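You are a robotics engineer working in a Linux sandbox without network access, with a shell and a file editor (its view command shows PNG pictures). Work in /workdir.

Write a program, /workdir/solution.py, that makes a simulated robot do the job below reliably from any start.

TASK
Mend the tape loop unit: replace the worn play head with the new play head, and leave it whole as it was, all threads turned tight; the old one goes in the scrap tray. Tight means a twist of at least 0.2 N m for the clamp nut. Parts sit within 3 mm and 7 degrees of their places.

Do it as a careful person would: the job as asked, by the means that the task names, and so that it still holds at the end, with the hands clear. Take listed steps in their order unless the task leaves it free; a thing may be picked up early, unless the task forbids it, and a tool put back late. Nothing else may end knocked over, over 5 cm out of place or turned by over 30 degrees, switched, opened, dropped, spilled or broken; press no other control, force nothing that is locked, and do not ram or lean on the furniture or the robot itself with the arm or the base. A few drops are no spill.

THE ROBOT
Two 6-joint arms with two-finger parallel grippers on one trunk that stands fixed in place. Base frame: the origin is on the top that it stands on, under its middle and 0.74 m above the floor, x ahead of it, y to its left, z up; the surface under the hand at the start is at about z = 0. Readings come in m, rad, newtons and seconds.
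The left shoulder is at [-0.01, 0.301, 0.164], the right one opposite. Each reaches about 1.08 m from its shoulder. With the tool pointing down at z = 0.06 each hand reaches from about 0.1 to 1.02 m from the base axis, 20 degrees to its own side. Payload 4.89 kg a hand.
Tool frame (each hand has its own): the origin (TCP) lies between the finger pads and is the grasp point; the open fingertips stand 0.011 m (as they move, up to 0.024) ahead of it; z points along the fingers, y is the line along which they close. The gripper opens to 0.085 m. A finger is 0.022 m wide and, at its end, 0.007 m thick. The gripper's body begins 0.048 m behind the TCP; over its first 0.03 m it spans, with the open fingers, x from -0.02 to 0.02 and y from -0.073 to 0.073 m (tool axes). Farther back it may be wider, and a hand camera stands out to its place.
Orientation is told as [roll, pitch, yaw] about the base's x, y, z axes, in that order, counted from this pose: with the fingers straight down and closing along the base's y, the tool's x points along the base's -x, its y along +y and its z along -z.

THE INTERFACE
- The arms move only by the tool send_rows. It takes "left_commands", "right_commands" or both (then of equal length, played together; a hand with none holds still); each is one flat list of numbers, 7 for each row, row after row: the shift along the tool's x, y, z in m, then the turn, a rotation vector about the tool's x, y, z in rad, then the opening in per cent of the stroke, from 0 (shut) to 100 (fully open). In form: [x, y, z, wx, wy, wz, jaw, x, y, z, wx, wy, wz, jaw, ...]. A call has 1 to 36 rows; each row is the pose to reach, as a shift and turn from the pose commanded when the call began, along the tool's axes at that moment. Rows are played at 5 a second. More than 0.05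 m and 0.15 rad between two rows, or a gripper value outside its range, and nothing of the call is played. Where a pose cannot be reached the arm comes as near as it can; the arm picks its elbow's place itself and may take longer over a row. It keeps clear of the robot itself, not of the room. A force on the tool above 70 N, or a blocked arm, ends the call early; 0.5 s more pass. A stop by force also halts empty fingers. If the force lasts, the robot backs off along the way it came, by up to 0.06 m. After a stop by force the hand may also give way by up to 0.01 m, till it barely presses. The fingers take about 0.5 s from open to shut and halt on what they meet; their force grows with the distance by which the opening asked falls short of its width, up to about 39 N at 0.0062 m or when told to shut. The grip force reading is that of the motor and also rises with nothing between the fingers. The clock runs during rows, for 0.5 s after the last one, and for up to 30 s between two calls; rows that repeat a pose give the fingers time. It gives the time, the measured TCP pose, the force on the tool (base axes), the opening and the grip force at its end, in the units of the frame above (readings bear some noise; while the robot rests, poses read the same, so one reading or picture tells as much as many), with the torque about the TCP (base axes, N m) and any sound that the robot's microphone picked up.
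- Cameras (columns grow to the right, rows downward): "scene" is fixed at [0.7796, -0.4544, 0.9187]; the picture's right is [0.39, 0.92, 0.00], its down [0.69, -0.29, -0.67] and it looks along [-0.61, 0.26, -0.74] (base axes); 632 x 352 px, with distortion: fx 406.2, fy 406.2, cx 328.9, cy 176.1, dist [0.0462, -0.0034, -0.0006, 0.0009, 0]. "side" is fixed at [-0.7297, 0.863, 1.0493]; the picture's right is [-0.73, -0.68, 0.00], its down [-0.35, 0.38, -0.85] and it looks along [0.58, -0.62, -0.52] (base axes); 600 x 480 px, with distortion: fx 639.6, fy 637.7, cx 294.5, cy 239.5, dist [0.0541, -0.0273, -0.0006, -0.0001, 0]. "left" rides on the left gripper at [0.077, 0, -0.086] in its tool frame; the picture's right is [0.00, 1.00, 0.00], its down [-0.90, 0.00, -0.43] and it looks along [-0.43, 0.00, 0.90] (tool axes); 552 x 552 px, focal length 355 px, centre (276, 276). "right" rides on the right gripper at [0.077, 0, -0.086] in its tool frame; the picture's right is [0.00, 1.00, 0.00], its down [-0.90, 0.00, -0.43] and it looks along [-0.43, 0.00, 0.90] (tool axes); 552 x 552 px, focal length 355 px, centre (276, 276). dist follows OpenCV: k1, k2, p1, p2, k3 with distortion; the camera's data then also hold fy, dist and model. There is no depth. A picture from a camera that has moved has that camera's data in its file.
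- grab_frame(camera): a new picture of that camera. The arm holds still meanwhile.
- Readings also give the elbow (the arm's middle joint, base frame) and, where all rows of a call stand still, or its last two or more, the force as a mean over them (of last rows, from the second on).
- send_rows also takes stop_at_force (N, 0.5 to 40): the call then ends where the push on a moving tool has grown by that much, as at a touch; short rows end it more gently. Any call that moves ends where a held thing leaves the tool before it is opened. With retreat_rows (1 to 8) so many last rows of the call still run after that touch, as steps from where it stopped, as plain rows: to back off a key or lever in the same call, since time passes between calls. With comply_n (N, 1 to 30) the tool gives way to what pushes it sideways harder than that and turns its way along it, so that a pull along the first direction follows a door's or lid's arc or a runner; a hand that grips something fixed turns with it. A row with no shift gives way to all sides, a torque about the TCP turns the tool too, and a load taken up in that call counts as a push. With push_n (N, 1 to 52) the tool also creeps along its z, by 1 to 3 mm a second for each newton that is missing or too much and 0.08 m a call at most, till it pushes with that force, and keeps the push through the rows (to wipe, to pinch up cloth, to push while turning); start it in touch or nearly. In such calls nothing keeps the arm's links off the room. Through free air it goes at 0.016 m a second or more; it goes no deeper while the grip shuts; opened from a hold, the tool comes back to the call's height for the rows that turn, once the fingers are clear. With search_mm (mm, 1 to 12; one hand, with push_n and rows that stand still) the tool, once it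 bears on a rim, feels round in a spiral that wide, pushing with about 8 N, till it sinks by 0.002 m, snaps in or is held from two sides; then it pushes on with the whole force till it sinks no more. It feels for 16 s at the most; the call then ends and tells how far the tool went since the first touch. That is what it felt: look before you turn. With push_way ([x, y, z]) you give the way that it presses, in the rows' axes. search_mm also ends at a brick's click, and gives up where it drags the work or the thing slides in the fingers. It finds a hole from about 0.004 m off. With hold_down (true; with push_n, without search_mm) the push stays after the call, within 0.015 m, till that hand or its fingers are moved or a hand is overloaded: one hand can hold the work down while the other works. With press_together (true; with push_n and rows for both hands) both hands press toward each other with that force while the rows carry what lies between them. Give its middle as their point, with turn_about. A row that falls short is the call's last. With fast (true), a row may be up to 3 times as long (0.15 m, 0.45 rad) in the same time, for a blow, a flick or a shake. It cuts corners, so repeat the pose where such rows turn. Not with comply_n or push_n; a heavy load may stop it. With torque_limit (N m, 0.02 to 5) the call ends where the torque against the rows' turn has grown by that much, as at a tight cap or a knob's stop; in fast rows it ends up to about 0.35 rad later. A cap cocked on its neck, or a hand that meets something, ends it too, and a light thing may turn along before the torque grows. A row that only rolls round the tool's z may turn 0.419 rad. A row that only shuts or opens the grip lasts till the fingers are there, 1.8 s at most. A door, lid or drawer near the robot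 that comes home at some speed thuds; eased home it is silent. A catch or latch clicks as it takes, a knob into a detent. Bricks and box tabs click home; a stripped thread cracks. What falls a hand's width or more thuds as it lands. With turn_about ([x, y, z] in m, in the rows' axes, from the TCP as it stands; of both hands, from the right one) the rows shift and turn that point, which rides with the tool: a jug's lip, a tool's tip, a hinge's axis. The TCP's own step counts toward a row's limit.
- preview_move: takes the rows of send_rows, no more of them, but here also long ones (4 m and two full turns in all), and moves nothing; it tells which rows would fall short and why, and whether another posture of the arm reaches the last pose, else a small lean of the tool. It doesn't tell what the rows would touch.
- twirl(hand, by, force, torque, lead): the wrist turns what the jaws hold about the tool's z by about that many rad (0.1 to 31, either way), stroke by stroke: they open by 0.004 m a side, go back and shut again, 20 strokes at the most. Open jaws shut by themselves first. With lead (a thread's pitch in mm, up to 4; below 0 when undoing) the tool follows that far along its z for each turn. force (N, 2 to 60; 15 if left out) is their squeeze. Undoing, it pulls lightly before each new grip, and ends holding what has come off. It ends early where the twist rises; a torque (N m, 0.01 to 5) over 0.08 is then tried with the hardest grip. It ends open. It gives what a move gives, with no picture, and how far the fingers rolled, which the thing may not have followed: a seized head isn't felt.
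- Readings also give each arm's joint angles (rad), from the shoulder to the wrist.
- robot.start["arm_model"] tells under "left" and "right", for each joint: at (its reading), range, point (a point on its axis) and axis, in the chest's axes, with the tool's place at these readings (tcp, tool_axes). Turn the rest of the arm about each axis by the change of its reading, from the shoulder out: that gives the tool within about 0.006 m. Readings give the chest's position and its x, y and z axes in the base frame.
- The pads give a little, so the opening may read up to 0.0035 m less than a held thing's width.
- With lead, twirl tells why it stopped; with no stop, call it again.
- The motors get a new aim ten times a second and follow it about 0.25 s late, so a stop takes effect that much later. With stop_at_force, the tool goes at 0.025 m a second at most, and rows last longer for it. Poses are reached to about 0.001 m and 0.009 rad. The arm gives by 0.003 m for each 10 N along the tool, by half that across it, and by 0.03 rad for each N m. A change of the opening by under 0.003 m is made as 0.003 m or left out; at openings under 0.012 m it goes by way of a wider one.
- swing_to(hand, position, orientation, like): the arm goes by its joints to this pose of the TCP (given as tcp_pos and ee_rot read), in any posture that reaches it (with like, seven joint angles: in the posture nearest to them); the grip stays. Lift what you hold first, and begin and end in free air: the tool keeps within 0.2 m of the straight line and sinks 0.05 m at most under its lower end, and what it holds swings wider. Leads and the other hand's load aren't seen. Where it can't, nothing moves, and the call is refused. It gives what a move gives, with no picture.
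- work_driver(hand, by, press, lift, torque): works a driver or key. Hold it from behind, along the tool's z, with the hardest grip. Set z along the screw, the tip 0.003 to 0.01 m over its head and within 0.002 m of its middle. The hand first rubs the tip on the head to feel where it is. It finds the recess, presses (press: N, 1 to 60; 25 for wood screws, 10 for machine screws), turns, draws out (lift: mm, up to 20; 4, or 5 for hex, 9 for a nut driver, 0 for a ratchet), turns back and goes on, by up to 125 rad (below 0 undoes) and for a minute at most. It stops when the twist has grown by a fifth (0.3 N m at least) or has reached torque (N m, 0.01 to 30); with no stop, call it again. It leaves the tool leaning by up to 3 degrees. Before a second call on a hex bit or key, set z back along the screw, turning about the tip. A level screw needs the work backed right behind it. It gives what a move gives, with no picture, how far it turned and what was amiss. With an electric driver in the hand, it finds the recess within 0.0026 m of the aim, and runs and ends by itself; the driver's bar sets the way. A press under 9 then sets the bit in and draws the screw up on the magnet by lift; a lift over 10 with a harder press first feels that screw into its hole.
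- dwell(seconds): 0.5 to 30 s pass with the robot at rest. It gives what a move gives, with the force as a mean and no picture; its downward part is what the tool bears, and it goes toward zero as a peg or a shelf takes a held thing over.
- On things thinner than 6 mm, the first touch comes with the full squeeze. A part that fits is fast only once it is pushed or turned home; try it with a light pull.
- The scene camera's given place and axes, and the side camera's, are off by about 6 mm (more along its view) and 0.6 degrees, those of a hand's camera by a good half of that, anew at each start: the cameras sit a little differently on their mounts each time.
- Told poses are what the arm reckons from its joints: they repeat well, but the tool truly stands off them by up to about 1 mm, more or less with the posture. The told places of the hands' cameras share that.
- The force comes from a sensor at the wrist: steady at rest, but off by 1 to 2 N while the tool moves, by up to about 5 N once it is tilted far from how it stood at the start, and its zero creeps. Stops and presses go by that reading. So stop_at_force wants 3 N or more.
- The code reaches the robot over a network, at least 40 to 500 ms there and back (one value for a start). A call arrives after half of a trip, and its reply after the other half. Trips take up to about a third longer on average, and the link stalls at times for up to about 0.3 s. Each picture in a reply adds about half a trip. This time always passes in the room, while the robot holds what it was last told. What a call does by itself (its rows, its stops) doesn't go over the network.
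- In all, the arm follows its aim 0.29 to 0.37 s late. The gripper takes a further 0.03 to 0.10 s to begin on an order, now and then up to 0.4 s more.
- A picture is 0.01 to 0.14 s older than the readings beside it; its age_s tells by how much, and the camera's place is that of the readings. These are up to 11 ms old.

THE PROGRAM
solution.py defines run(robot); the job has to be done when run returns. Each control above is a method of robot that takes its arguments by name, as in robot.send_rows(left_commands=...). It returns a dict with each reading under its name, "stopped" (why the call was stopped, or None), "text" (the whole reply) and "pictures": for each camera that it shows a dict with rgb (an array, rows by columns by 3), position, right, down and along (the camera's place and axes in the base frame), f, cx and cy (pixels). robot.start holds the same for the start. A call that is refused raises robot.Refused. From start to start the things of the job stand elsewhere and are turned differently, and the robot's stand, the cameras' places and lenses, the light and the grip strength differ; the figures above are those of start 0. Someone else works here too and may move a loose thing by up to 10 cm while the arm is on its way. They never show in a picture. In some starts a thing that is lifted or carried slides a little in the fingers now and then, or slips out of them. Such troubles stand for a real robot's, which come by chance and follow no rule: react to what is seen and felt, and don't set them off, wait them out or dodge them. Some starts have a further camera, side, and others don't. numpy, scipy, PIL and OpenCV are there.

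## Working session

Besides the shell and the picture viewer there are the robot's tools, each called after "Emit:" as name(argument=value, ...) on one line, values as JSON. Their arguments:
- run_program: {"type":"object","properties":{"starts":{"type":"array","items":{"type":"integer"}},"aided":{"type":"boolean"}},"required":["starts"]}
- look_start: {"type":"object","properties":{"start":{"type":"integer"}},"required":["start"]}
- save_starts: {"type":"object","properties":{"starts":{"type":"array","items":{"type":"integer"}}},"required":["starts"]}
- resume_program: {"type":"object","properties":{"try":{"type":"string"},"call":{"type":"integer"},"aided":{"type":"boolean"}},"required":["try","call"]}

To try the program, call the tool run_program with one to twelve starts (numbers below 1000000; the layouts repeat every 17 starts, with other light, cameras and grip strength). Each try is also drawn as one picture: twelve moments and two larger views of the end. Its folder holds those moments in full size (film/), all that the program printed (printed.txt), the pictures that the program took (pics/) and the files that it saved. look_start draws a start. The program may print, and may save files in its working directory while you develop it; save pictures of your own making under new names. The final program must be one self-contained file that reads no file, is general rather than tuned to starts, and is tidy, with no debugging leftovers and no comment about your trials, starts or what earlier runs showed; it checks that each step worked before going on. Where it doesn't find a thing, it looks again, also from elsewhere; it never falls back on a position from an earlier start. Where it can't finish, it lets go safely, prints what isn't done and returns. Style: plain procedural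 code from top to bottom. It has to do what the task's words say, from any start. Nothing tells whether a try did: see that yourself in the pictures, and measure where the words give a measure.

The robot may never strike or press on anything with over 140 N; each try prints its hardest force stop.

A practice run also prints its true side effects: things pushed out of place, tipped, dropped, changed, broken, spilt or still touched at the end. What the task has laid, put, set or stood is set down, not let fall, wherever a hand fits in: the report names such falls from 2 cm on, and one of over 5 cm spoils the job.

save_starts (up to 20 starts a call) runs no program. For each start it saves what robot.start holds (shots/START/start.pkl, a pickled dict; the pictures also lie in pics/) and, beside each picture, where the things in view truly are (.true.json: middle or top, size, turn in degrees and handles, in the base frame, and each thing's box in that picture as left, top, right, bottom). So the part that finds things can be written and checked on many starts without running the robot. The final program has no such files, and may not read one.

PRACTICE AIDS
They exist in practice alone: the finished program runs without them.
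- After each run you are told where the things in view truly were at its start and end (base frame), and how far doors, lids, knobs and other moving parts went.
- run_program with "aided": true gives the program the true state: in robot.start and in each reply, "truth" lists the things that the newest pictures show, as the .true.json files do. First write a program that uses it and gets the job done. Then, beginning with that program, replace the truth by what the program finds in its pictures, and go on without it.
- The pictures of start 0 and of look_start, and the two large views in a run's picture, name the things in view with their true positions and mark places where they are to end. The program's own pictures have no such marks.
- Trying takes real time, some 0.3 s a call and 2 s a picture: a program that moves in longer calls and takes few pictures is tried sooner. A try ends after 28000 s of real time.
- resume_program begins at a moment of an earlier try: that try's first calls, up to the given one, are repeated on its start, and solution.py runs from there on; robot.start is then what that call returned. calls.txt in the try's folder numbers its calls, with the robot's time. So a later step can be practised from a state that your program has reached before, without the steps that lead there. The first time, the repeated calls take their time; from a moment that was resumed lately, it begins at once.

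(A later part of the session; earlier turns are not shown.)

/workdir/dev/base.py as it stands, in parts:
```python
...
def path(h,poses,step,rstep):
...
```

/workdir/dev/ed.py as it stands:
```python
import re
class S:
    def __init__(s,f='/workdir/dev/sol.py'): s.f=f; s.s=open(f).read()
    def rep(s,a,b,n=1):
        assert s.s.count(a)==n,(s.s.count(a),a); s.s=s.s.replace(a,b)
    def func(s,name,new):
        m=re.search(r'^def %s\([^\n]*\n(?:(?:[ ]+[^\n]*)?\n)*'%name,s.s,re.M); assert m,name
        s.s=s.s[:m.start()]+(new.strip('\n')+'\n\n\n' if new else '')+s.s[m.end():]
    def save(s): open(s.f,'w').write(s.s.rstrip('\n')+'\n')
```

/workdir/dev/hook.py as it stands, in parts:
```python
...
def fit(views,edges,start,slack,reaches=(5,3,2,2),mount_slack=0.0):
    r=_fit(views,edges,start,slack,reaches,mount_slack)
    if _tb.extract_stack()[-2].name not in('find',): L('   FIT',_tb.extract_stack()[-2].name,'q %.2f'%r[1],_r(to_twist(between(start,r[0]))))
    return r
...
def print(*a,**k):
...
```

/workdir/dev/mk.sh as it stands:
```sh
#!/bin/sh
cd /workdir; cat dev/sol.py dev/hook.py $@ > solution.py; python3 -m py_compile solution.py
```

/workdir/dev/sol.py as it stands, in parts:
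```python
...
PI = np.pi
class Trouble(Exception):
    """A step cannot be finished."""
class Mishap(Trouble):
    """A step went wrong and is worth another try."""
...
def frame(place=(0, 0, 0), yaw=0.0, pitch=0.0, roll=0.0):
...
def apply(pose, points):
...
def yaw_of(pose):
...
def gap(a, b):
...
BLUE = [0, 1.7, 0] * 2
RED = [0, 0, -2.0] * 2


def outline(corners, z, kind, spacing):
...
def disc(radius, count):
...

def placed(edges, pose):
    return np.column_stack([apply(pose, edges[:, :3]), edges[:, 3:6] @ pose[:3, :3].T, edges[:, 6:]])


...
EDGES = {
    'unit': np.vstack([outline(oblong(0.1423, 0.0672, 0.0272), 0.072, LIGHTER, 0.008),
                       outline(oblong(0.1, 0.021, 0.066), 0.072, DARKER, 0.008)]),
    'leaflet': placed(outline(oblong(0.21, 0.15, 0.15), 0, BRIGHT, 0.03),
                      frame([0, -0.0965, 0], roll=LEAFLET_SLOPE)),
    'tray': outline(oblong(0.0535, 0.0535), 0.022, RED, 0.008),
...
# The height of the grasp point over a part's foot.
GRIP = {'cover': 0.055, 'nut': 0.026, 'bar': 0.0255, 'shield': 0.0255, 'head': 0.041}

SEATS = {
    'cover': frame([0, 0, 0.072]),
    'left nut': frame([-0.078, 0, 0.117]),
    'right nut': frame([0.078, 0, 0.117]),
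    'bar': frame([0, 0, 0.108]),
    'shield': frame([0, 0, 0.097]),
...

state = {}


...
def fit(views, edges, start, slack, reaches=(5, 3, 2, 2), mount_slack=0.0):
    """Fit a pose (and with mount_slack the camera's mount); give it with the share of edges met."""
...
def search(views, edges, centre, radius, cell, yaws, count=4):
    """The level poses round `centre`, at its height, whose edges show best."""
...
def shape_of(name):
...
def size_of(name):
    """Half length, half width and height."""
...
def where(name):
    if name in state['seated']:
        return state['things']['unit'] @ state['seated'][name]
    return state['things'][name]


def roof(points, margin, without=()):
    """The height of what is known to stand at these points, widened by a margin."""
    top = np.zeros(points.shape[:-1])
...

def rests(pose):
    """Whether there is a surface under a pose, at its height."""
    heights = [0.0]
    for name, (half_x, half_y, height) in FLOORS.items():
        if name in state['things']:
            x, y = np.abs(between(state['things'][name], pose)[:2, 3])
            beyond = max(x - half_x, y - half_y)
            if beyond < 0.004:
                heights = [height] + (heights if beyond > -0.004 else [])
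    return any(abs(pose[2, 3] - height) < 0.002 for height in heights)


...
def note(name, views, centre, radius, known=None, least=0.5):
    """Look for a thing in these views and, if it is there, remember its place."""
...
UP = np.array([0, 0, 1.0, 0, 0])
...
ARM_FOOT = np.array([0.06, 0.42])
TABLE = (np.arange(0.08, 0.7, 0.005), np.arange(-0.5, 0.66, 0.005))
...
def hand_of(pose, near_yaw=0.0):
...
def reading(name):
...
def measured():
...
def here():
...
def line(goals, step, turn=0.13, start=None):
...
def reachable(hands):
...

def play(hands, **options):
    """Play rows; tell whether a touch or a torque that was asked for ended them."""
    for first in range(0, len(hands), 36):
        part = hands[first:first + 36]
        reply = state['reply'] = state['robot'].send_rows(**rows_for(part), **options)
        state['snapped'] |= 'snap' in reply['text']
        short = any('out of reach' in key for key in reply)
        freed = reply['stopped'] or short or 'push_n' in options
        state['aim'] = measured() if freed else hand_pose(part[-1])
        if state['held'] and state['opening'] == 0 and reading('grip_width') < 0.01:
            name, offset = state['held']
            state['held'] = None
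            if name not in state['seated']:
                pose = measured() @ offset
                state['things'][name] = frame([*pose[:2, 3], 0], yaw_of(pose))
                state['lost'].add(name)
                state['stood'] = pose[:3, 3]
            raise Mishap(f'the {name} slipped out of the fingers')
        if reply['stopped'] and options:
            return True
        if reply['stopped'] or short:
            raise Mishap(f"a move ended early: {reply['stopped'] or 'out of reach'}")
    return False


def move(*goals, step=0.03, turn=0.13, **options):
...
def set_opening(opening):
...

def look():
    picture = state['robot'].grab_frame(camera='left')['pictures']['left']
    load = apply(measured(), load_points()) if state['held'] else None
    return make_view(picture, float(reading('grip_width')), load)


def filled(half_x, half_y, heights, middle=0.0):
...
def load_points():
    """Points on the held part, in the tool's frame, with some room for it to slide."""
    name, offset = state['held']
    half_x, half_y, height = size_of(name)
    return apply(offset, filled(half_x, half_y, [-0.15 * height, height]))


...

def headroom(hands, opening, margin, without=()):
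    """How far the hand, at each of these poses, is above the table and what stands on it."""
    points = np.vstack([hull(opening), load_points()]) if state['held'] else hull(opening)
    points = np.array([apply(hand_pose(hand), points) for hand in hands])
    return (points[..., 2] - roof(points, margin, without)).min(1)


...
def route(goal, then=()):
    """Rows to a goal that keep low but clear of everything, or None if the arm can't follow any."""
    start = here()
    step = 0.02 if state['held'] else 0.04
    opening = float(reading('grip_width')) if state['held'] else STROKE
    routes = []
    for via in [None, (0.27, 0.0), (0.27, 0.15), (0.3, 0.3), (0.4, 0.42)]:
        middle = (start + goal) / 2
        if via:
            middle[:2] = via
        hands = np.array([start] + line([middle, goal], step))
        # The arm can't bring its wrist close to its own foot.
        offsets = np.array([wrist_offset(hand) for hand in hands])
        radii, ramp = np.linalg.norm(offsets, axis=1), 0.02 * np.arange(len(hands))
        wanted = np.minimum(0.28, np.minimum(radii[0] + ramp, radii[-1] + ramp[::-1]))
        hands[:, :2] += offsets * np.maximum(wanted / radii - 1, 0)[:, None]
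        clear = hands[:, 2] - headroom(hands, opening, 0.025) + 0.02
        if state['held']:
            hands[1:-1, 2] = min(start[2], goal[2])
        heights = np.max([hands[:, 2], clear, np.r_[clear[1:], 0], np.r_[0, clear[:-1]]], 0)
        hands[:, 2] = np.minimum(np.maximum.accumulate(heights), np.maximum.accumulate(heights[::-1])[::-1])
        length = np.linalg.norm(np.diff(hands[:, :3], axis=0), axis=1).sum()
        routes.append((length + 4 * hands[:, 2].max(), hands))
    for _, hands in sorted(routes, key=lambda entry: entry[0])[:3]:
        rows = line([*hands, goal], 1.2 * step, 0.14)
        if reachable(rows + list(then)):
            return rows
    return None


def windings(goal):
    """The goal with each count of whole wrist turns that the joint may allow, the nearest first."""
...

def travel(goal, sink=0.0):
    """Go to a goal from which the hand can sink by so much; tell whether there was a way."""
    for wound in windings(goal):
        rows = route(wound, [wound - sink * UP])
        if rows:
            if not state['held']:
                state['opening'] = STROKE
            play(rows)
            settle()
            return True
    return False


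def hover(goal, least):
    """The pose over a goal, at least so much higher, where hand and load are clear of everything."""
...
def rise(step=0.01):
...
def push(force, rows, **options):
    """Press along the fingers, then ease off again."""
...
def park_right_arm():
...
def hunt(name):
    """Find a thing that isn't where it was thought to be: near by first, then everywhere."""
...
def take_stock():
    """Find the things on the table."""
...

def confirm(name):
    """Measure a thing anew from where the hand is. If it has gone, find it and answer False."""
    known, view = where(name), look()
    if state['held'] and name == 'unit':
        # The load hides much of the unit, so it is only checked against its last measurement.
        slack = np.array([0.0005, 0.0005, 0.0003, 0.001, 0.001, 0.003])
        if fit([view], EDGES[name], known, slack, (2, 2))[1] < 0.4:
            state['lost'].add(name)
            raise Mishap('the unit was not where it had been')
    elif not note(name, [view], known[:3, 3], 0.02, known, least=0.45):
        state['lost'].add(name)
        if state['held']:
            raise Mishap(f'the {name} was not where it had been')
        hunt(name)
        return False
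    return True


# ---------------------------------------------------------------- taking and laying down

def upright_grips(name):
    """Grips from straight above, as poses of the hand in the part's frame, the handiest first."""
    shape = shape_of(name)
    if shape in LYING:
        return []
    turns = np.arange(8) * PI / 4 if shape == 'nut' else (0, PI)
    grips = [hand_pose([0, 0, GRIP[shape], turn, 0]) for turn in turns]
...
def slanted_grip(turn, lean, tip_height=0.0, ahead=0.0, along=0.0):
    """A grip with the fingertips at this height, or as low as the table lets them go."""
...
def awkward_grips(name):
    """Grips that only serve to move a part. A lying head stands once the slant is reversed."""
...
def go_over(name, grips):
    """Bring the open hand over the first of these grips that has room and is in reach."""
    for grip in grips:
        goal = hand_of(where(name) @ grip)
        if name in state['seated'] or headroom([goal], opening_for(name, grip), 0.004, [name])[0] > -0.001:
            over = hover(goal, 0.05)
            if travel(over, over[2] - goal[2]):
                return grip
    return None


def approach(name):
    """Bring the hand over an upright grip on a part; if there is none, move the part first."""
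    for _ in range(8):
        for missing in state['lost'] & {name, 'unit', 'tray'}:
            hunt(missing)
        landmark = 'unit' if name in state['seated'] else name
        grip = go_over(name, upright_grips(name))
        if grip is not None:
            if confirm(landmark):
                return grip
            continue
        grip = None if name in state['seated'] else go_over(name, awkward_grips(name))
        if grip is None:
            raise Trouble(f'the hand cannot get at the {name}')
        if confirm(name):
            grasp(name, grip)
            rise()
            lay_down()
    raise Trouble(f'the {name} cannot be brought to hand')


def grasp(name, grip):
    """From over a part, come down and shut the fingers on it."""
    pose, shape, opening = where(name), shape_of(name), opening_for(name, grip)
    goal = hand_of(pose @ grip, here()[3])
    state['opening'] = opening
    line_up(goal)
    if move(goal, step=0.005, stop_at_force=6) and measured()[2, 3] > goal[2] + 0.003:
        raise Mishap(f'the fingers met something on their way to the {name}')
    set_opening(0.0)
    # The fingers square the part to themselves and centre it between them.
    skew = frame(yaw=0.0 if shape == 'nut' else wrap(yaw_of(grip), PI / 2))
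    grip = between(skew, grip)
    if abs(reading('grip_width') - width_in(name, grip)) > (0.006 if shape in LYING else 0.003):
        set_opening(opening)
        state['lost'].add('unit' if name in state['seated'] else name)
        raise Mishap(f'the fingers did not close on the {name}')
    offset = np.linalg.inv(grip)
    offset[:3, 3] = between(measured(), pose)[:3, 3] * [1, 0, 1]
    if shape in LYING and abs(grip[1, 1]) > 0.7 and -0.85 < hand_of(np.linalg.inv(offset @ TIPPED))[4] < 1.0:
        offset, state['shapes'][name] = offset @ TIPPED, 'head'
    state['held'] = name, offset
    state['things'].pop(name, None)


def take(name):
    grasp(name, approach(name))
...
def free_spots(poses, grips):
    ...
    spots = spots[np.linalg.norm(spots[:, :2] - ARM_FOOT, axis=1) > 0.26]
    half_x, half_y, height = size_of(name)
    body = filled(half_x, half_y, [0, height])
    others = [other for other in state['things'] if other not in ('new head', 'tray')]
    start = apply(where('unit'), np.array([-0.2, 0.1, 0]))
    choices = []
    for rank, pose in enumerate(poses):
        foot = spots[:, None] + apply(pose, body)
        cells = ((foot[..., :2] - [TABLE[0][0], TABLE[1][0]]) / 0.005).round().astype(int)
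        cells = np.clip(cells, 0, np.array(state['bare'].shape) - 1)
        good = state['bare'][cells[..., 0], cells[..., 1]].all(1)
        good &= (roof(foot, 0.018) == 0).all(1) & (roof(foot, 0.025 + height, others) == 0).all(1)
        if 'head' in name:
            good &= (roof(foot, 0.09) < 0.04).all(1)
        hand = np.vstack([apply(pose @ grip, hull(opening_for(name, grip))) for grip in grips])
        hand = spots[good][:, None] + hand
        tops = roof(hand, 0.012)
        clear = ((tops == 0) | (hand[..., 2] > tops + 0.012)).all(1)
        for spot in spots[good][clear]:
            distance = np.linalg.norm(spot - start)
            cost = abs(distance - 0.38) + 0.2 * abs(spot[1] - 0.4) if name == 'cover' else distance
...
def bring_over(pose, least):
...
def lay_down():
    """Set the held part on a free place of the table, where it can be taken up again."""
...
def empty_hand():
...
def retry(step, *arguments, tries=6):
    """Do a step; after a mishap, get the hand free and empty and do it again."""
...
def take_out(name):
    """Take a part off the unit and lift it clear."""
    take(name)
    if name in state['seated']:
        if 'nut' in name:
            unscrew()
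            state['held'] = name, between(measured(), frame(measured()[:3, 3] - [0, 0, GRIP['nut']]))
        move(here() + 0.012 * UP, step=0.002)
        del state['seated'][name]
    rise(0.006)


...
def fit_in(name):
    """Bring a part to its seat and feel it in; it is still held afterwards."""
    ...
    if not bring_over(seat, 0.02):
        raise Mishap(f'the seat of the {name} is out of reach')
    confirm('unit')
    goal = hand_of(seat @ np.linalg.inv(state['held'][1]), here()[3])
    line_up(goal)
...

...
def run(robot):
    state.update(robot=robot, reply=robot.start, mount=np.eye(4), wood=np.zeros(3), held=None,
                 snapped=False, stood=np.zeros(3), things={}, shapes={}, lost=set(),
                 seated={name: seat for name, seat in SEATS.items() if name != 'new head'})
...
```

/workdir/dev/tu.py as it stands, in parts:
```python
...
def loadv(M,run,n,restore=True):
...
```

View /workdir/tmp/m.png

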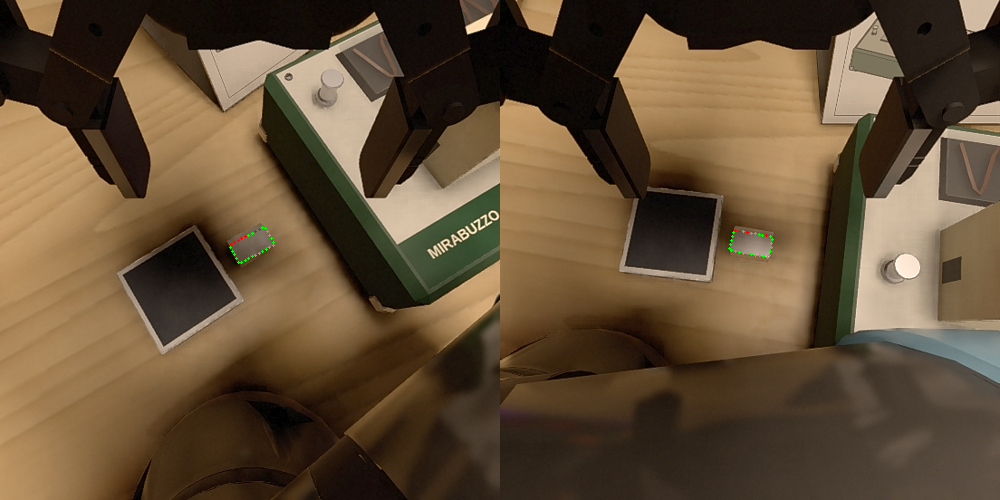

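```bash
cd /workdir; cat > /tmp/p.py <<'E'
import sys; sys.path.insert(0,'/workdir/dev')
from ed import S
s=S()
s.rep("GRIP = {'cover': 0.055,","GRIP = {'cover': 0.045,")
s.rep("slack, (2, 2))[1] < 0.4:","slack, (2, 2))[1] < 0.3:")
s.rep('''def rests(pose):''','''def on_wood(points):
    """Which of these points lie over bare table."""
    cells = ((points[..., :2] - [TABLE[0][0], TABLE[1][0]]) / 0.005).round().astype(int)
    cells = np.clip(cells, 0, np.array(state['bare'].shape) - 1)
    return state['bare'][cells[..., 0], cells[..., 1]]


def rests(pose):''')
s.rep('''        cells = ((foot[..., :2] - [TABLE[0][0], TABLE[1][0]]) / 0.005).round().astype(int)
        cells = np.clip(cells, 0, np.array(state['bare'].shape) - 1)
        good = state['bare'][cells[..., 0], cells[..., 1]].all(1)
        good &= (roof(foot, 0.018) == 0).all(1) & (roof(foot, 0.025 + height, others) == 0).all(1)
''','''        good = (on_wood(foot) & (roof(foot, 0.022) == 0) & (roof(foot, 0.03 + height, others) == 0)).all(1)
''')
s.rep('''def headroom(hands, opening, margin, without=()):''','''def headroom(hands, opening, margin, without=(), clutter=0.0):''')
s.rep('''    return (points[..., 2] - roof(points, margin, without)).min(1)''',
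'''    return (points[..., 2] - np.maximum(roof(points, margin, without), clutter * ~on_wood(points))).min(1)''')
s.rep("headroom(hands, opening, 0.025) + 0.02","headroom(hands, opening, 0.025, clutter=0.018) + 0.02")
s.rep("[-0.15 * height, height]","[-0.3 * height, height]")
s.rep('''        if state['held'] and state['opening'] == 0 and reading('grip_width') < 0.01:
            name, offset = state['held']
            state['held'] = None
            if name not in state['seated']:
                pose = measured() @ offset
                state['things'][name] = frame([*pose[:2, 3], 0], yaw_of(pose))
                state['lost'].add(name)
                state['stood'] = pose[:3, 3]
            raise Mishap(f'the {name} slipped out of the fingers')
''','''        if state['held']:
            check_hold()
''')
s.rep('''def play(hands, **options):''','''def check_hold():
    name, offset = state['held']
    loose = name not in state['seated']
    if reading('grip_width') < 0.005 or (loose and reading('grasp_force') < 3):
        state['held'] = None
        if loose:
            pose = measured() @ offset
            state['things'][name] = frame([*pose[:2, 3], 0], yaw_of(pose))
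            state['lost'].add(name)
            state['stood'] = pose[:3, 3]
        raise Mishap(f'the {name} slipped out of the fingers')


def play(hands, **options):''')
s.rep('''def look():''','''def ease_grip():
    """Hold no harder than carrying needs, since a hard squeeze flings a part that slips."""
    set_opening(float(reading('grip_width')) - 0.002)


def look():''')
s.rep('''    state['held'] = name, offset
    state['things'].pop(name, None)
''','''    state['held'] = name, offset
    state['things'].pop(name, None)
    if name not in state['seated']:
        ease_grip()
''')
s.rep('''        del state['seated'][name]
''','''        del state['seated'][name]
        ease_grip()
''')
s.func('confirm','''
def confirm(name):
    """Measure a thing anew from where the hand is. If it has gone, find it and answer False."""
    known = where(name)
    if note(name, [look()], known[:3, 3], 0.11, known, least=0.45) and gap(known, where(name)) < 0.015:
        return True
    state['lost'].add(name)
    if state['held']:
        raise Mishap(f'the {name} was not where it had been')
    hunt(name)
    return False


def check_load():
    """Over the unit, see that it is still in its place and how far the load has slid down."""
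    name, offset = state['held']
    view = look()
    if fit([view], EDGES['unit'], where('unit'), FIXED, (2, 2))[1] < 0.3:
        state['lost'].add('unit')
        raise Mishap('the unit was not where it had been')
    view['free'][5:-5, 5:-5] = 1
    edges = any_contrast(EDGES[shape_of(name)])
    slides = np.arange(0, 0.55 * size_of(name)[2] + 0.003, 0.001)
    scores = [fit([view], edges, measured() @ frame([0, 0, slide]) @ offset, FIXED, (2,))[1] for slide in slides]
    state['held'] = name, frame([0, 0, slides[np.argmax(scores - 8 * slides)]]) @ offset
''')
s.rep('''def placed(edges, pose):''','''def any_contrast(edges):
    return np.column_stack([edges[:, :6], np.tile(EITHER, (len(edges), 1))])


def placed(edges, pose):''')
s.rep('''RED = [0, 0, -2.0] * 2
''','''RED = [0, 0, -2.0] * 2
EITHER = [3.0, 2.0, 0, -3.0, 2.0, 0]
''')
s.rep('''state = {}
''','''# How far a fit may shift and turn a pose that is only being checked.
FIXED = np.array([0.0005, 0.0005, 0.0003, 0.001, 0.001, 0.003])

state = {}
''')
s.rep('''        raise Mishap(f'the seat of the {name} is out of reach')
    confirm('unit')
''','''        raise Mishap(f'the seat of the {name} is out of reach')
    check_load()
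''')
s.rep('''        grip = None if name in state['seated'] else go_over(name, awkward_grips(name))
        if grip is None:
            raise Trouble(f'the hand cannot get at the {name}')
        if confirm(name):
''','''        if name in state['seated']:
            break
        grip = go_over(name, awkward_grips(name))
        if grip is None:
            drag_clear(name)
        elif confirm(name):
''')
s.rep('''def approach(name):''','''def drag_clear(name):
    """Press the shut fingers on a part that has no room for a grip, and drag it into the open."""
    pose, (half_x, half_y, height) = where(name), size_of(name)
    body = apply(pose, filled(half_x, half_y, [0]))

    def crowding(shift):
        swept = body + np.linspace(0.15, 1, 8)[:, None, None] * shift[:3]
        near = [roof(swept[-1], margin, [name]).max() > pose[2, 3] + 0.005 for margin in (0.015, 0.03, 0.06)]
        floor = on_wood(swept[-1]).mean() if pose[2, 3] == 0 else rests(frame(shift[:3]) @ pose)
        inward = max(0.0, 0.3 - np.linalg.norm(pose[:2, 3] + shift[:2] - ARM_FOOT))
        return 20 * np.mean(roof(swept, 0, [name]) > pose[2, 3] + 0.005) + sum(near) - 4 * floor + 30 * inward

    shifts = [np.r_[way, 0, 0, 0] for distance in (0.04, 0.09) for way in disc(distance, 16)]
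    for shift in sorted(shifts, key=crowding)[:4]:
        for lean, turn in [(lean, turn) for lean in (0, 0.35, 0.6) for turn in np.arange(12) * PI / 6]:
            goal = hand_of(pose @ slanted_grip(turn, lean, height + 0.011 * np.sin(lean)))
            over = hover(goal, 0.04)
            if headroom(line([goal + shift], 0.01, start=goal - shift / 9), 0, 0.004, [name]).min() < 0:
                continue
            if travel(over, [goal - over, goal + shift - over]):
                set_opening(0.0)
                if move(here() + goal - over - 0.008 * UP, step=0.003, stop_at_force=4):
                    move(here() + shift, step=0.005, push_n=5, push_way=(-measured()[2, :3]).tolist())
                rise()
                state['things'][name] = frame(shift[:3]) @ pose
                state['lost'].add(name)
                return
    raise Trouble(f'the hand cannot get at the {name}')


def approach(name):''')
s.rep('''def travel(goal, sink=0.0):
    """Go to a goal from which the hand can sink by so much; tell whether there was a way."""
    for wound in windings(goal):
        rows = route(wound, [wound - sink * UP])''','''def travel(goal, onward=()):
    """Go to a goal from which the hand can go on by these shifts; tell whether there was a way."""
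    for wound in windings(goal):
        rows = route(wound, [wound + shift for shift in onward])''')
s.rep("travel(over, over[2] - goal[2])","travel(over, [goal - over])",2)
s.rep('''    if reachable(rows + list(then))''','''    if reachable(rows + then)''') if False else None
s.rep("state.update(robot=robot, reply=robot.start, mount=np.eye(4), wood=np.zeros(3), held=None,","state.update(robot=robot, reply=robot.start, mount=np.eye(4), wood=np.zeros(3), held=None,\n                 bare=np.zeros((1, 1), bool),")
s.save()
E
python3 /tmp/p.py; cd dev; cat > t11.py <<'E'
from tu import *
import sol as M,re
from sol import *
for run in sorted(glob.glob('../runs/016_start*'))+['../runs/015_start11']:
    L=open(f'{run}/log.txt').read().split('\n'); out=[]
    for i,l in enumerate(L):
        if 'confirm<fit_in PIC' not in l: continue
        n=int(l.split()[-1]); ih=[float(x) for x in re.search(r'IH \[(.*?)\]',L[i-1])[1].split(',')]
        v=loadv(M,run[8:],n); name,offset=state['held']; v['free'][5:-5,5:-5]=1
        edges = any_contrast(EDGES[shape_of(name)])
        slides = np.arange(0, 0.55 * size_of(name)[2] + 0.003, 0.001)
        scores = np.array([fit([v], edges, v['tcp'] @ frame([0, 0, slide]) @ offset, FIXED, (2,))[1] for slide in slides])
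        k=np.argmax(scores-8*slides); out.append('%s %d/%d(%.2f)%s'%(name.split()[-1][0],k,ih[2],scores[k],'!!' if abs(k-ih[2])>1.5 else ''))
    print(run[8:],' '.join(out[:9]))
E
python3 t11.py
```

```text
016_start0 h 3/0(1.00)!! s 1/-1(0.84)!! b 1/0(0.93) n 2/2(0.71) n 0/-1(0.53) c 0/-1(0.94)
016_start1 
016_start10 h 4/0(0.54)!! s 0/0(0.90) b 0/0(0.95) n 0/0(0.78) n 0/0(0.55) c 0/0(0.95)
016_start12 h 2/-1(0.32)!! s 1/0(0.90) b 0/0(0.91) n 0/0(0.63) n 0/0(0.61) c 0/0(0.97)
016_start14 h 0/0(0.76) s 0/0(0.74) b 0/0(0.90) n 0/0(0.56) n 1/0(0.47) c 0/0(0.79)
016_start15 h 1/0(0.84) s 0/0(0.87) s 2/2(0.90) s 2/2(0.83) s 0/-1(0.77) s 0/-1(0.97)
016_start16 h 1/5(0.52)!! h 3/0(0.52)!! s 0/-1(0.98) b 0/0(0.90) n 1/0(0.61) n 0/-1(0.46) c 3/4(0.92) c 8/7(0.90) c 0/0(0.91)
016_start2 
016_start3 h 0/0(0.68) s 1/-1(0.84)!! b 0/0(0.90) n 0/0(0.63) n 0/0(0.57) c 0/0(0.96)
016_start5 
016_start6 h 2/0(0.90)!! s 1/0(0.87) b 0/0(0.93) n 0/0(0.59) n 0/1(0.57) c 1/0(0.85)
016_start9 h 0/1(0.77) s 0/-1(0.96) b 1/0(0.96) n 1/0(0.69) n 0/1(0.65) c 0/-1(0.58) c 1/1(0.65) c 1/0(0.80)
015_start11 h 1/0(0.84) s 0/0(0.90) b 3/0(0.88)!! n 0/0(0.78) n 0/0(0.54) c 18/17(0.97) c 16/17(0.94) c 18/18(0.97) c 25/25(0.93)
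```

```bash
cd /workdir; grep -h -A1 "head" runs/01[012]*/printed.txt | grep -i "x 0\.\|y 0\." | cut -c1-110 | head -8; cat > /tmp/p.py <<'E'
import sys; sys.path.insert(0,'/workdir/dev')
from ed import S
s=S()
s.rep('''    view['free'][5:-5, 5:-5] = 1
    edges = any_contrast(EDGES[shape_of(name)])
    slides = np.arange(0, 0.55 * size_of(name)[2] + 0.003, 0.001)
    scores = [fit([view], edges, measured() @ frame([0, 0, slide]) @ offset, FIXED, (2,))[1] for slide in slides]
    state['held'] = name, frame([0, 0, slides[np.argmax(scores - 8 * slides)]]) @ offset
''','''    if name == 'cover':
        view['free'][5:-5, 5:-5] = 1
        offsets = [frame([0, 0, slide]) @ offset for slide in np.arange(0, 0.04, 0.001)]
        scores = [fit([view], any_contrast(EDGES[name]), measured() @ slid, FIXED, (2,))[1] for slid in offsets]
        state['held'] = name, offsets[np.argmax(scores - 0.005 * np.arange(len(scores)))]
''')
s.rep("see that it is still in its place and how far the load has slid down","see that it is still in its place and how far a held cover has slid down")
s.rep('''    if measured()[2, 3] > goal[2] + 0.004:
        push(6, 3, search_mm=4)
    if not touched or measured()[2, 3] > goal[2] + 0.004:''','''    if measured()[2, 3] > goal[2] + 0.0028:
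        push(6, 3, search_mm=4)
    if not touched or measured()[2, 3] > goal[2] + 0.0065:''')
s.rep('''    if not state['snapped']:
        raise Trouble('the cover does not snap home')''','''    if not state['snapped']:
        take_out('cover')
        raise Mishap('the cover did not snap home')''')
s.rep("max(0.013, 0.45 * size_of(name)[2])","max(0.013, 0.6 * size_of(name)[2])")
s.save()
E
python3 /tmp/p.py; cat > tmp/b.py <<'E'
def body():
    L('BODY'); hunt('new head'); retry(approach,'new head')
    for n in ['cover','left nut']: retry(remove,n)
    retry(refit,'left nut'); retry(refit,'cover')
E
grep PIC runs/016_start1/log.txt | tail -3; python3 dev/res.py 016_1 10 tmp/b.py
```

```text
25 look<look_round_unit<take_stock PIC 8
28 look<look_at<hunt PIC 9
31 look<look_at<hunt PIC 10
resume 016_start1 call 31
```

Emit:
resume_program(try="016_start1", call=31, aided=true)

```text
start 1: the program ran to its end; ended at 537 s after 302 calls; force stops 0; side effects: none; picture: runs/019_start1/film.png
truly, at the start (base frame, m): tape loop unit middle [0.216, 0.124, 0.066], turned -90.0 degrees; new play head middle [0.219, 0.33, 0.009], turned 7.0 degrees; head cover middle [0.204, 0.124, 0.105], turned -90.0 degrees; echo scrap top [0.205, -0.172, 0.004], turned -63.0 degrees; echo leaflet middle [0.469, 0.101, 0.133], turned -80.0 degrees; purple mini lead middle [0.395, 0.607, 0.011]; purple mini plug middle [0.549, 0.607, 0.014], turned -90.0 degrees; red mini lead middle [0.395, 0.639, 0.011]; red mini plug middle [0.549, 0.639, 0.014], turned -90.0 degrees; left lead board middle [0.395, 0.655, 0.004], turned -90.0 degrees; green mini lead middle [0.395, 0.671, 0.011]
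truly, at the end (base frame, m): tape loop unit middle [0.216, 0.124, 0.066], turned -90.0 degrees; head cover middle [0.204, 0.124, 0.105], turned -89.0 degrees; echo scrap top [0.205, -0.172, 0.004], turned -63.0 degrees; echo leaflet middle [0.469, 0.101, 0.133], turned -80.0 degrees; spare head pad middle [0.216, 0.392, 0.006], turned -86.0 degrees; scrap tray middle [0.205, -0.172, 0.011], turned -63.0 degrees
```

```bash
cd /workdir; cat > dev/lg.sh <<'E'
#!/bin/sh
# lg.sh dir from-regex nlines width
d=$(echo $1 | sed 's/_\([0-9]\)/_start\1/')
awk -v pat="$2" '$0~pat{on=1} on' /workdir/runs/$d/log.txt | grep -v "wind_back\|line_up\|look<\|preview:\|unscrew\|screw_on" | sed -e 's/stopped in row \([0-9]*\) (left hand): the force on the tool ch.*/STOP/;s/stopped in row \([0-9]*\) (left hand): //;s/, / /g;s/stop_at_force/saf/;s/move<//;s/\.0\b//g;s/the left tool went since the first touch//;s/ T [-0-9.]*//;s/set_opening/so/' -e "s/'//g" | cut -c1-${4:-150} | head -${3:-30}
E
sh dev/lg.sh 019_1 BODY 36
```

```text
BODY
34 t57 travel<look_at<hunt 8  [214.6 330.9 143.1] [0.2 -0.52] F [0.1 0.1 0.1] w 85.1  
37 t60 travel<look_at<hunt 8  [214.7 329.4 142.6] [0.2 0.18] F [0.1 0.1 -0.3] w 85.1  
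   FIND new head r 0.13 q 0.80 head on its side [215.1 330.1 0] -89.8 ERR [-3.9 0.1] -6.8 tilt 90 0.9s
==== STEP approach new head t 60.5
91 t80 travel<drag_clear<approach 16  [214.6 322.2 84.1] [0.35 -1.57] F [0.7 0.4 -0.6] w 85.1  
92 t81 so<drag_clear<approach 1  [214.7 322.1 84] [0.35 -1.57] F [0.8 0.3 -0.8] w 0  
93 t85 drag_clear<approach 17 {saf: 4} [214.8 321.8 44.9] [0.35 -1.57] F [0.8 0.7 -1.4] w 0  left hand out of reach approached as far as the arm can: 
####  Trying again as a move ended early: out of reach.
94 t87 rise<body 2  [214.5 321.9 63.6] [0.35 -1.57] F [1 0.7 -1.1] w 0  
147 t102 travel<drag_clear<approach 4  [215.4 322.1 84.3] [0.35 -1.56] F [0.3 0.6 -1] w 85.1  
148 t104 so<drag_clear<approach 1  [215.6 322 84.2] [0.35 -1.56] F [0.4 0.3 -1.3] w 0  
149 t108 drag_clear<approach 17 {saf: 4} [215.7 321.8 44.4] [0.35 -1.56] F [0.3 0.6 -0.1] w 0  left hand out of reach approached as far as the arm can
   !!MOVED new play head [0.219 0.33 0.009] 7 90 -> [0.308 0.33 0.009] -38 90
150 t112 drag_clear<approach 18 {push_n: 5 push_way: [-0.3466525451080712 -2.7755575615628914e-17 0.9379936103034479]} [305.9 321.6 44.5] [0.35 -1.56]
151 t116 rise<drag_clear 11  [304.9 321.6 144.5] [0.35 -1.56] F [1 0.5 -1.3] w 0  
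153 t119 travel<look_at<hunt 12  [303.2 331.1 143.1] [0.2 -0.35] F [-0.3 0.8 -0.3] w 85.1  
156 t122 travel<look_at<hunt 8  [303.7 330 142.9] [0.2 0.35] F [-0.1 -0.2 0] w 85.1  
   FIND new head r 0.13 q 0.88 head on its side [305.1 330 0] -90.1 ERR [-2.9 -0] -2.1 tilt 90 0.9s
159 t128 travel<go_over<approach 18  [305.3 333 144.7] [0 -1.57] F [1.1 0.2 0.3] w 85.1  
   FIND new head r 0.11 q 0.94 head on its side [305 330.1 0] -90.8 ERR [-3 0.1] -2.8 tilt 90 0.0s
162 t136 grasp<approach 24 {saf: 6} [305.8 332.7 26.9] [0 -1.58] F [-0.3 1.4 -0.7] w 38.1  
163 t137 so<grasp<approach 1  [305.8 332.7 27] [0 -1.58] F [0.7 1.3 0.3] w 22  
164 t139 so<ease_grip<grasp 1  [305.8 332.7 26.9] [0 -1.58] F [0.2 1.3 -0.1] w 22 IH [1 0 -0] y2 t90 
165 t141 rise<approach 6  [305.8 332.6 77.9] [0 -1.58] F [0 1.4 -0.5] w 22 IH [1 0 -0] y1 t90 
167 t147 travel<bring_over<lay_down 24  [378.4 407.6 52.2] [-0 0.78] F [0.5 0.9 -0.8] w 22 IH [1 1 0] y15 t90 
169 t152 lower_onto<lay_down 12 {saf: 4} [377.8 408.5 27] [0 0.78] F [0.9 0.6 0.3] w 22 IH [1 0 -0] y-19 t90 STOP
170 t154 so<release<lay_down 1  [377.8 408.5 26.9] [0 0.78] F [0.9 0.5 -0.2] w 36  
171 t155 rise<release 3  [377.5 408.2 61.8] [0 0.78] F [0.2 1 -0.8] w 36  
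173 t159 travel<look_at<hunt 10  [378.5 410.1 143.2] [0.2 -0.03] F [0.9 0.9 -0.7] w 85.1  
176 t162 travel<look_at<hunt 8  [378 408.8 142.7] [0.2 0.67] F [-0.7 0 0.4] w 85.1  
   FIND new head r 0.13 q 0.83 head on its face [378.9 407.4 0] 45.3 ERR [-0.1 -2.6] -1.7 tilt 90 0.8s
179 t166 travel<go_over<approach 8  [389.4 418.3 76.8] [0.87 0.79] F [-0.8 0.8 0.6] w 85.1  
   FIND new head r 0.11 q 0.53 head on its face [379.5 408.1 0] 44.8 ERR [0.5 -1.9] -2.2 tilt 90 0.0s
182 t170 grasp<approach 10 {saf: 6} [390.3 418.7 26.9] [0.87 0.78] F [-0.6 1.3 1.3] w 33.9  
183 t172 so<grasp<approach 1  [390.3 418.7 27] [0.87 0.78] F [-0.4 1.1 1.4] w 22  
```

```bash
cd /workdir; sh dev/lg.sh 019_1 "STEP remove cover" 12 140;  sh dev/lg.sh 019_1 "STEP refit cover" 40 140 | tail -22; grep "####" runs/019_start1/log.txt
```

```text
==== STEP remove cover t 202.1
202 t207 travel<go_over<approach 16  [202.4 123.5 181.4] [0 -1.56] F [0.9 0.2 -0.1] w 84.7  
   FIND unit r 0.11 q 0.89 unit [203.3 123.2 0] -89.7 ERR [-0.7 -0.7] 0.3 tilt 0 0.1s
205 t213 grasp<take 13 {saf: 6} [203.4 123.3 116.8] [0 -1.56] F [-0.4 0.4 0.3] w 81.9  
206 t215 so<grasp<take 1  [203.6 123.3 117.3] [0 -1.56] F [1.7 -0.3 0] w 52.2  
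207 t217 take_out<remove 7  [203.8 123.1 128.6] [0 -1.56] F [0.7 1.3 -1.3] w 52.2 IH [1 0 -0] y-0 t0 heard: pop
208 t219 so<ease_grip<take_out 1  [203.7 123.1 128.7] [0 -1.56] F [0.7 0.9 -1.4] w 52.2 IH [1 0 -0] y-0 t0 
209 t223 rise<take_out 16  [202.9 123.5 222.1] [0 -1.56] F [0.1 0.6 -1.4] w 52.2 IH [1 0 -1] y-0 t0 
211 t231 travel<bring_over<lay_down 36  [620.3 371 245] [0 -1.57] F [-0.4 0.7 -1.6] w 52.2 IH [1 -0 5] y0 t0 
212 t234 travel<bring_over<lay_down 9  [650.5 388.3 84.8] [0 -1.57] F [0.5 1.1 -1.2] w 52.2 IH [1 -1 5] y0 t0 
214 t239 lower_onto<lay_down 17 {saf: 4} [650.5 390.6 50.2] [0 -1.57] F [-0.3 1.1 1.9] w 52.2 IH [1 -1 4] y0 t0 STOP
215 t241 so<release<lay_down 1  [650.5 390.6 50.1] [0 -1.57] F [0.3 1 0.1] w 82.3  
   FIT check_load q 0.80 [0.1 -0.7 0 0.2 0 -3.1]
   FIT check_load q 0.52 [0 -0.7 0.1 0.2 0 -3.4]
   FIT check_load q 0.46 [-0 -0.6 0.1 0.2 0 -2.9]
   FIT check_load q 0.46 [-0.1 -0.6 0.1 0.1 0 -3.3]
   FIT check_load q 0.47 [-0.2 -0.5 0.1 0.1 -0 -3.1]
   FIT check_load q 0.43 [0.2 -0.4 0 0.1 0.1 -3]
   FIT check_load q 0.42 [0.1 -0.4 0 0.1 0 -3.2]
   FIT check_load q 0.45 [0.1 -0.3 -0 0.1 0 -3.1]
   FIT check_load q 0.44 [0 -0.2 -0 0.1 0 -3.2]
   FIT check_load q 0.45 [0 -0.2 -0 0 0 -3.3]
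   FIT check_load q 0.45 [-0 -0.1 -0 0 0 -3.2]
   FIT check_load q 0.47 [-0 -0.1 -0 0 0 -3.1]
   FIT check_load q 0.47 [-0.1 -0 0 0 -0 -3.2]
   FIT check_load q 0.47 [-0.1 0.1 0 -0 0 -3]
   FIT check_load q 0.48 [-0.1 0.1 0 -0 0 -2.7]
   FIT check_load q 0.48 [-0.1 0.2 0 -0 0 -2.9]
   FIT check_load q 0.49 [-0.1 0.2 0 -0.1 0 -3]
   FIT check_load q 0.49 [-0.1 0.3 0 -0.1 0 -3]
   FIT check_load q 0.47 [-0.1 0.3 0 -0.1 -0 -3]
   FIT check_load q 0.46 [-0.2 0.4 0 -0.1 -0 -3.2]
   FIT check_load q 0.46 [-0.2 0.4 0 -0.1 -0 -3.2]
   FIT check_load q 0.46 [-0.1 0.5 0 -0.1 -0 -3.2]
####  Trying again, as a move ended early: out of reach.
```

```bash
cd /workdir; cat > /tmp/p.py <<'E'
import sys; sys.path.insert(0,'/workdir/dev')
from ed import S
s=S()
s.rep("[None, (0.27, 0.0), (0.27, 0.15), (0.3, 0.3), (0.4, 0.42)]","[None, (0.27, 0.0), (0.27, 0.15), (0.3, 0.3), (0.4, 0.42), (0.35, 0.48)]")
s.rep("routes.append((length + 4 * hands[:, 2].max(), hands))","routes.append((length + 3 * hands[:, 2].max() + 6 * hands[:, 2].mean() * bool(state['held']), hands))")
s.rep('''            if travel(over, [goal - over, goal + shift - over]):
                set_opening(0.0)
                if move(here() + goal - over - 0.008 * UP, step=0.003, stop_at_force=4):''','''            sink = goal - over - 0.008 * UP
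            if travel(over, [sink, sink + shift]):
                set_opening(0.0)
                if move(here() + sink, step=0.003, stop_at_force=4):''')
s.save()
h=open('/workdir/dev/hook.py').read()
h=h.replace("if _tb.extract_stack()[-2].name not in('find',):","if _tb.extract_stack()[-2].name not in('find','<listcomp>') and not(len(edges)<80 and state['held']):")
open('/workdir/dev/hook.py','w').write(h)
E
python3 /tmp/p.py; cat > tmp/b.py <<'E'

def _run(robot):
    state.update(robot=robot, reply=robot.start, mount=np.eye(4), wood=np.zeros(3), held=None,bare=np.zeros((1, 1), bool),
                 snapped=False, stood=np.zeros(3), things={}, shapes={}, lost=set(),
                 seated={name: seat for name, seat in SEATS.items() if name != 'new head'})
    park_right_arm(); take_stock()
    try:
        retry(remove,'cover')
        for i in range(12):
            L('LIFT',i)
            try:
                take('cover'); rise(); bring_over(where('unit')@SEATS['cover'],.02); lay_down()
            except Mishap as e: print(e); rise(); empty_hand()
    except Trouble as e: print(e)
E
sh dev/mk.sh tmp/b.py
```

```text
(no output)
```

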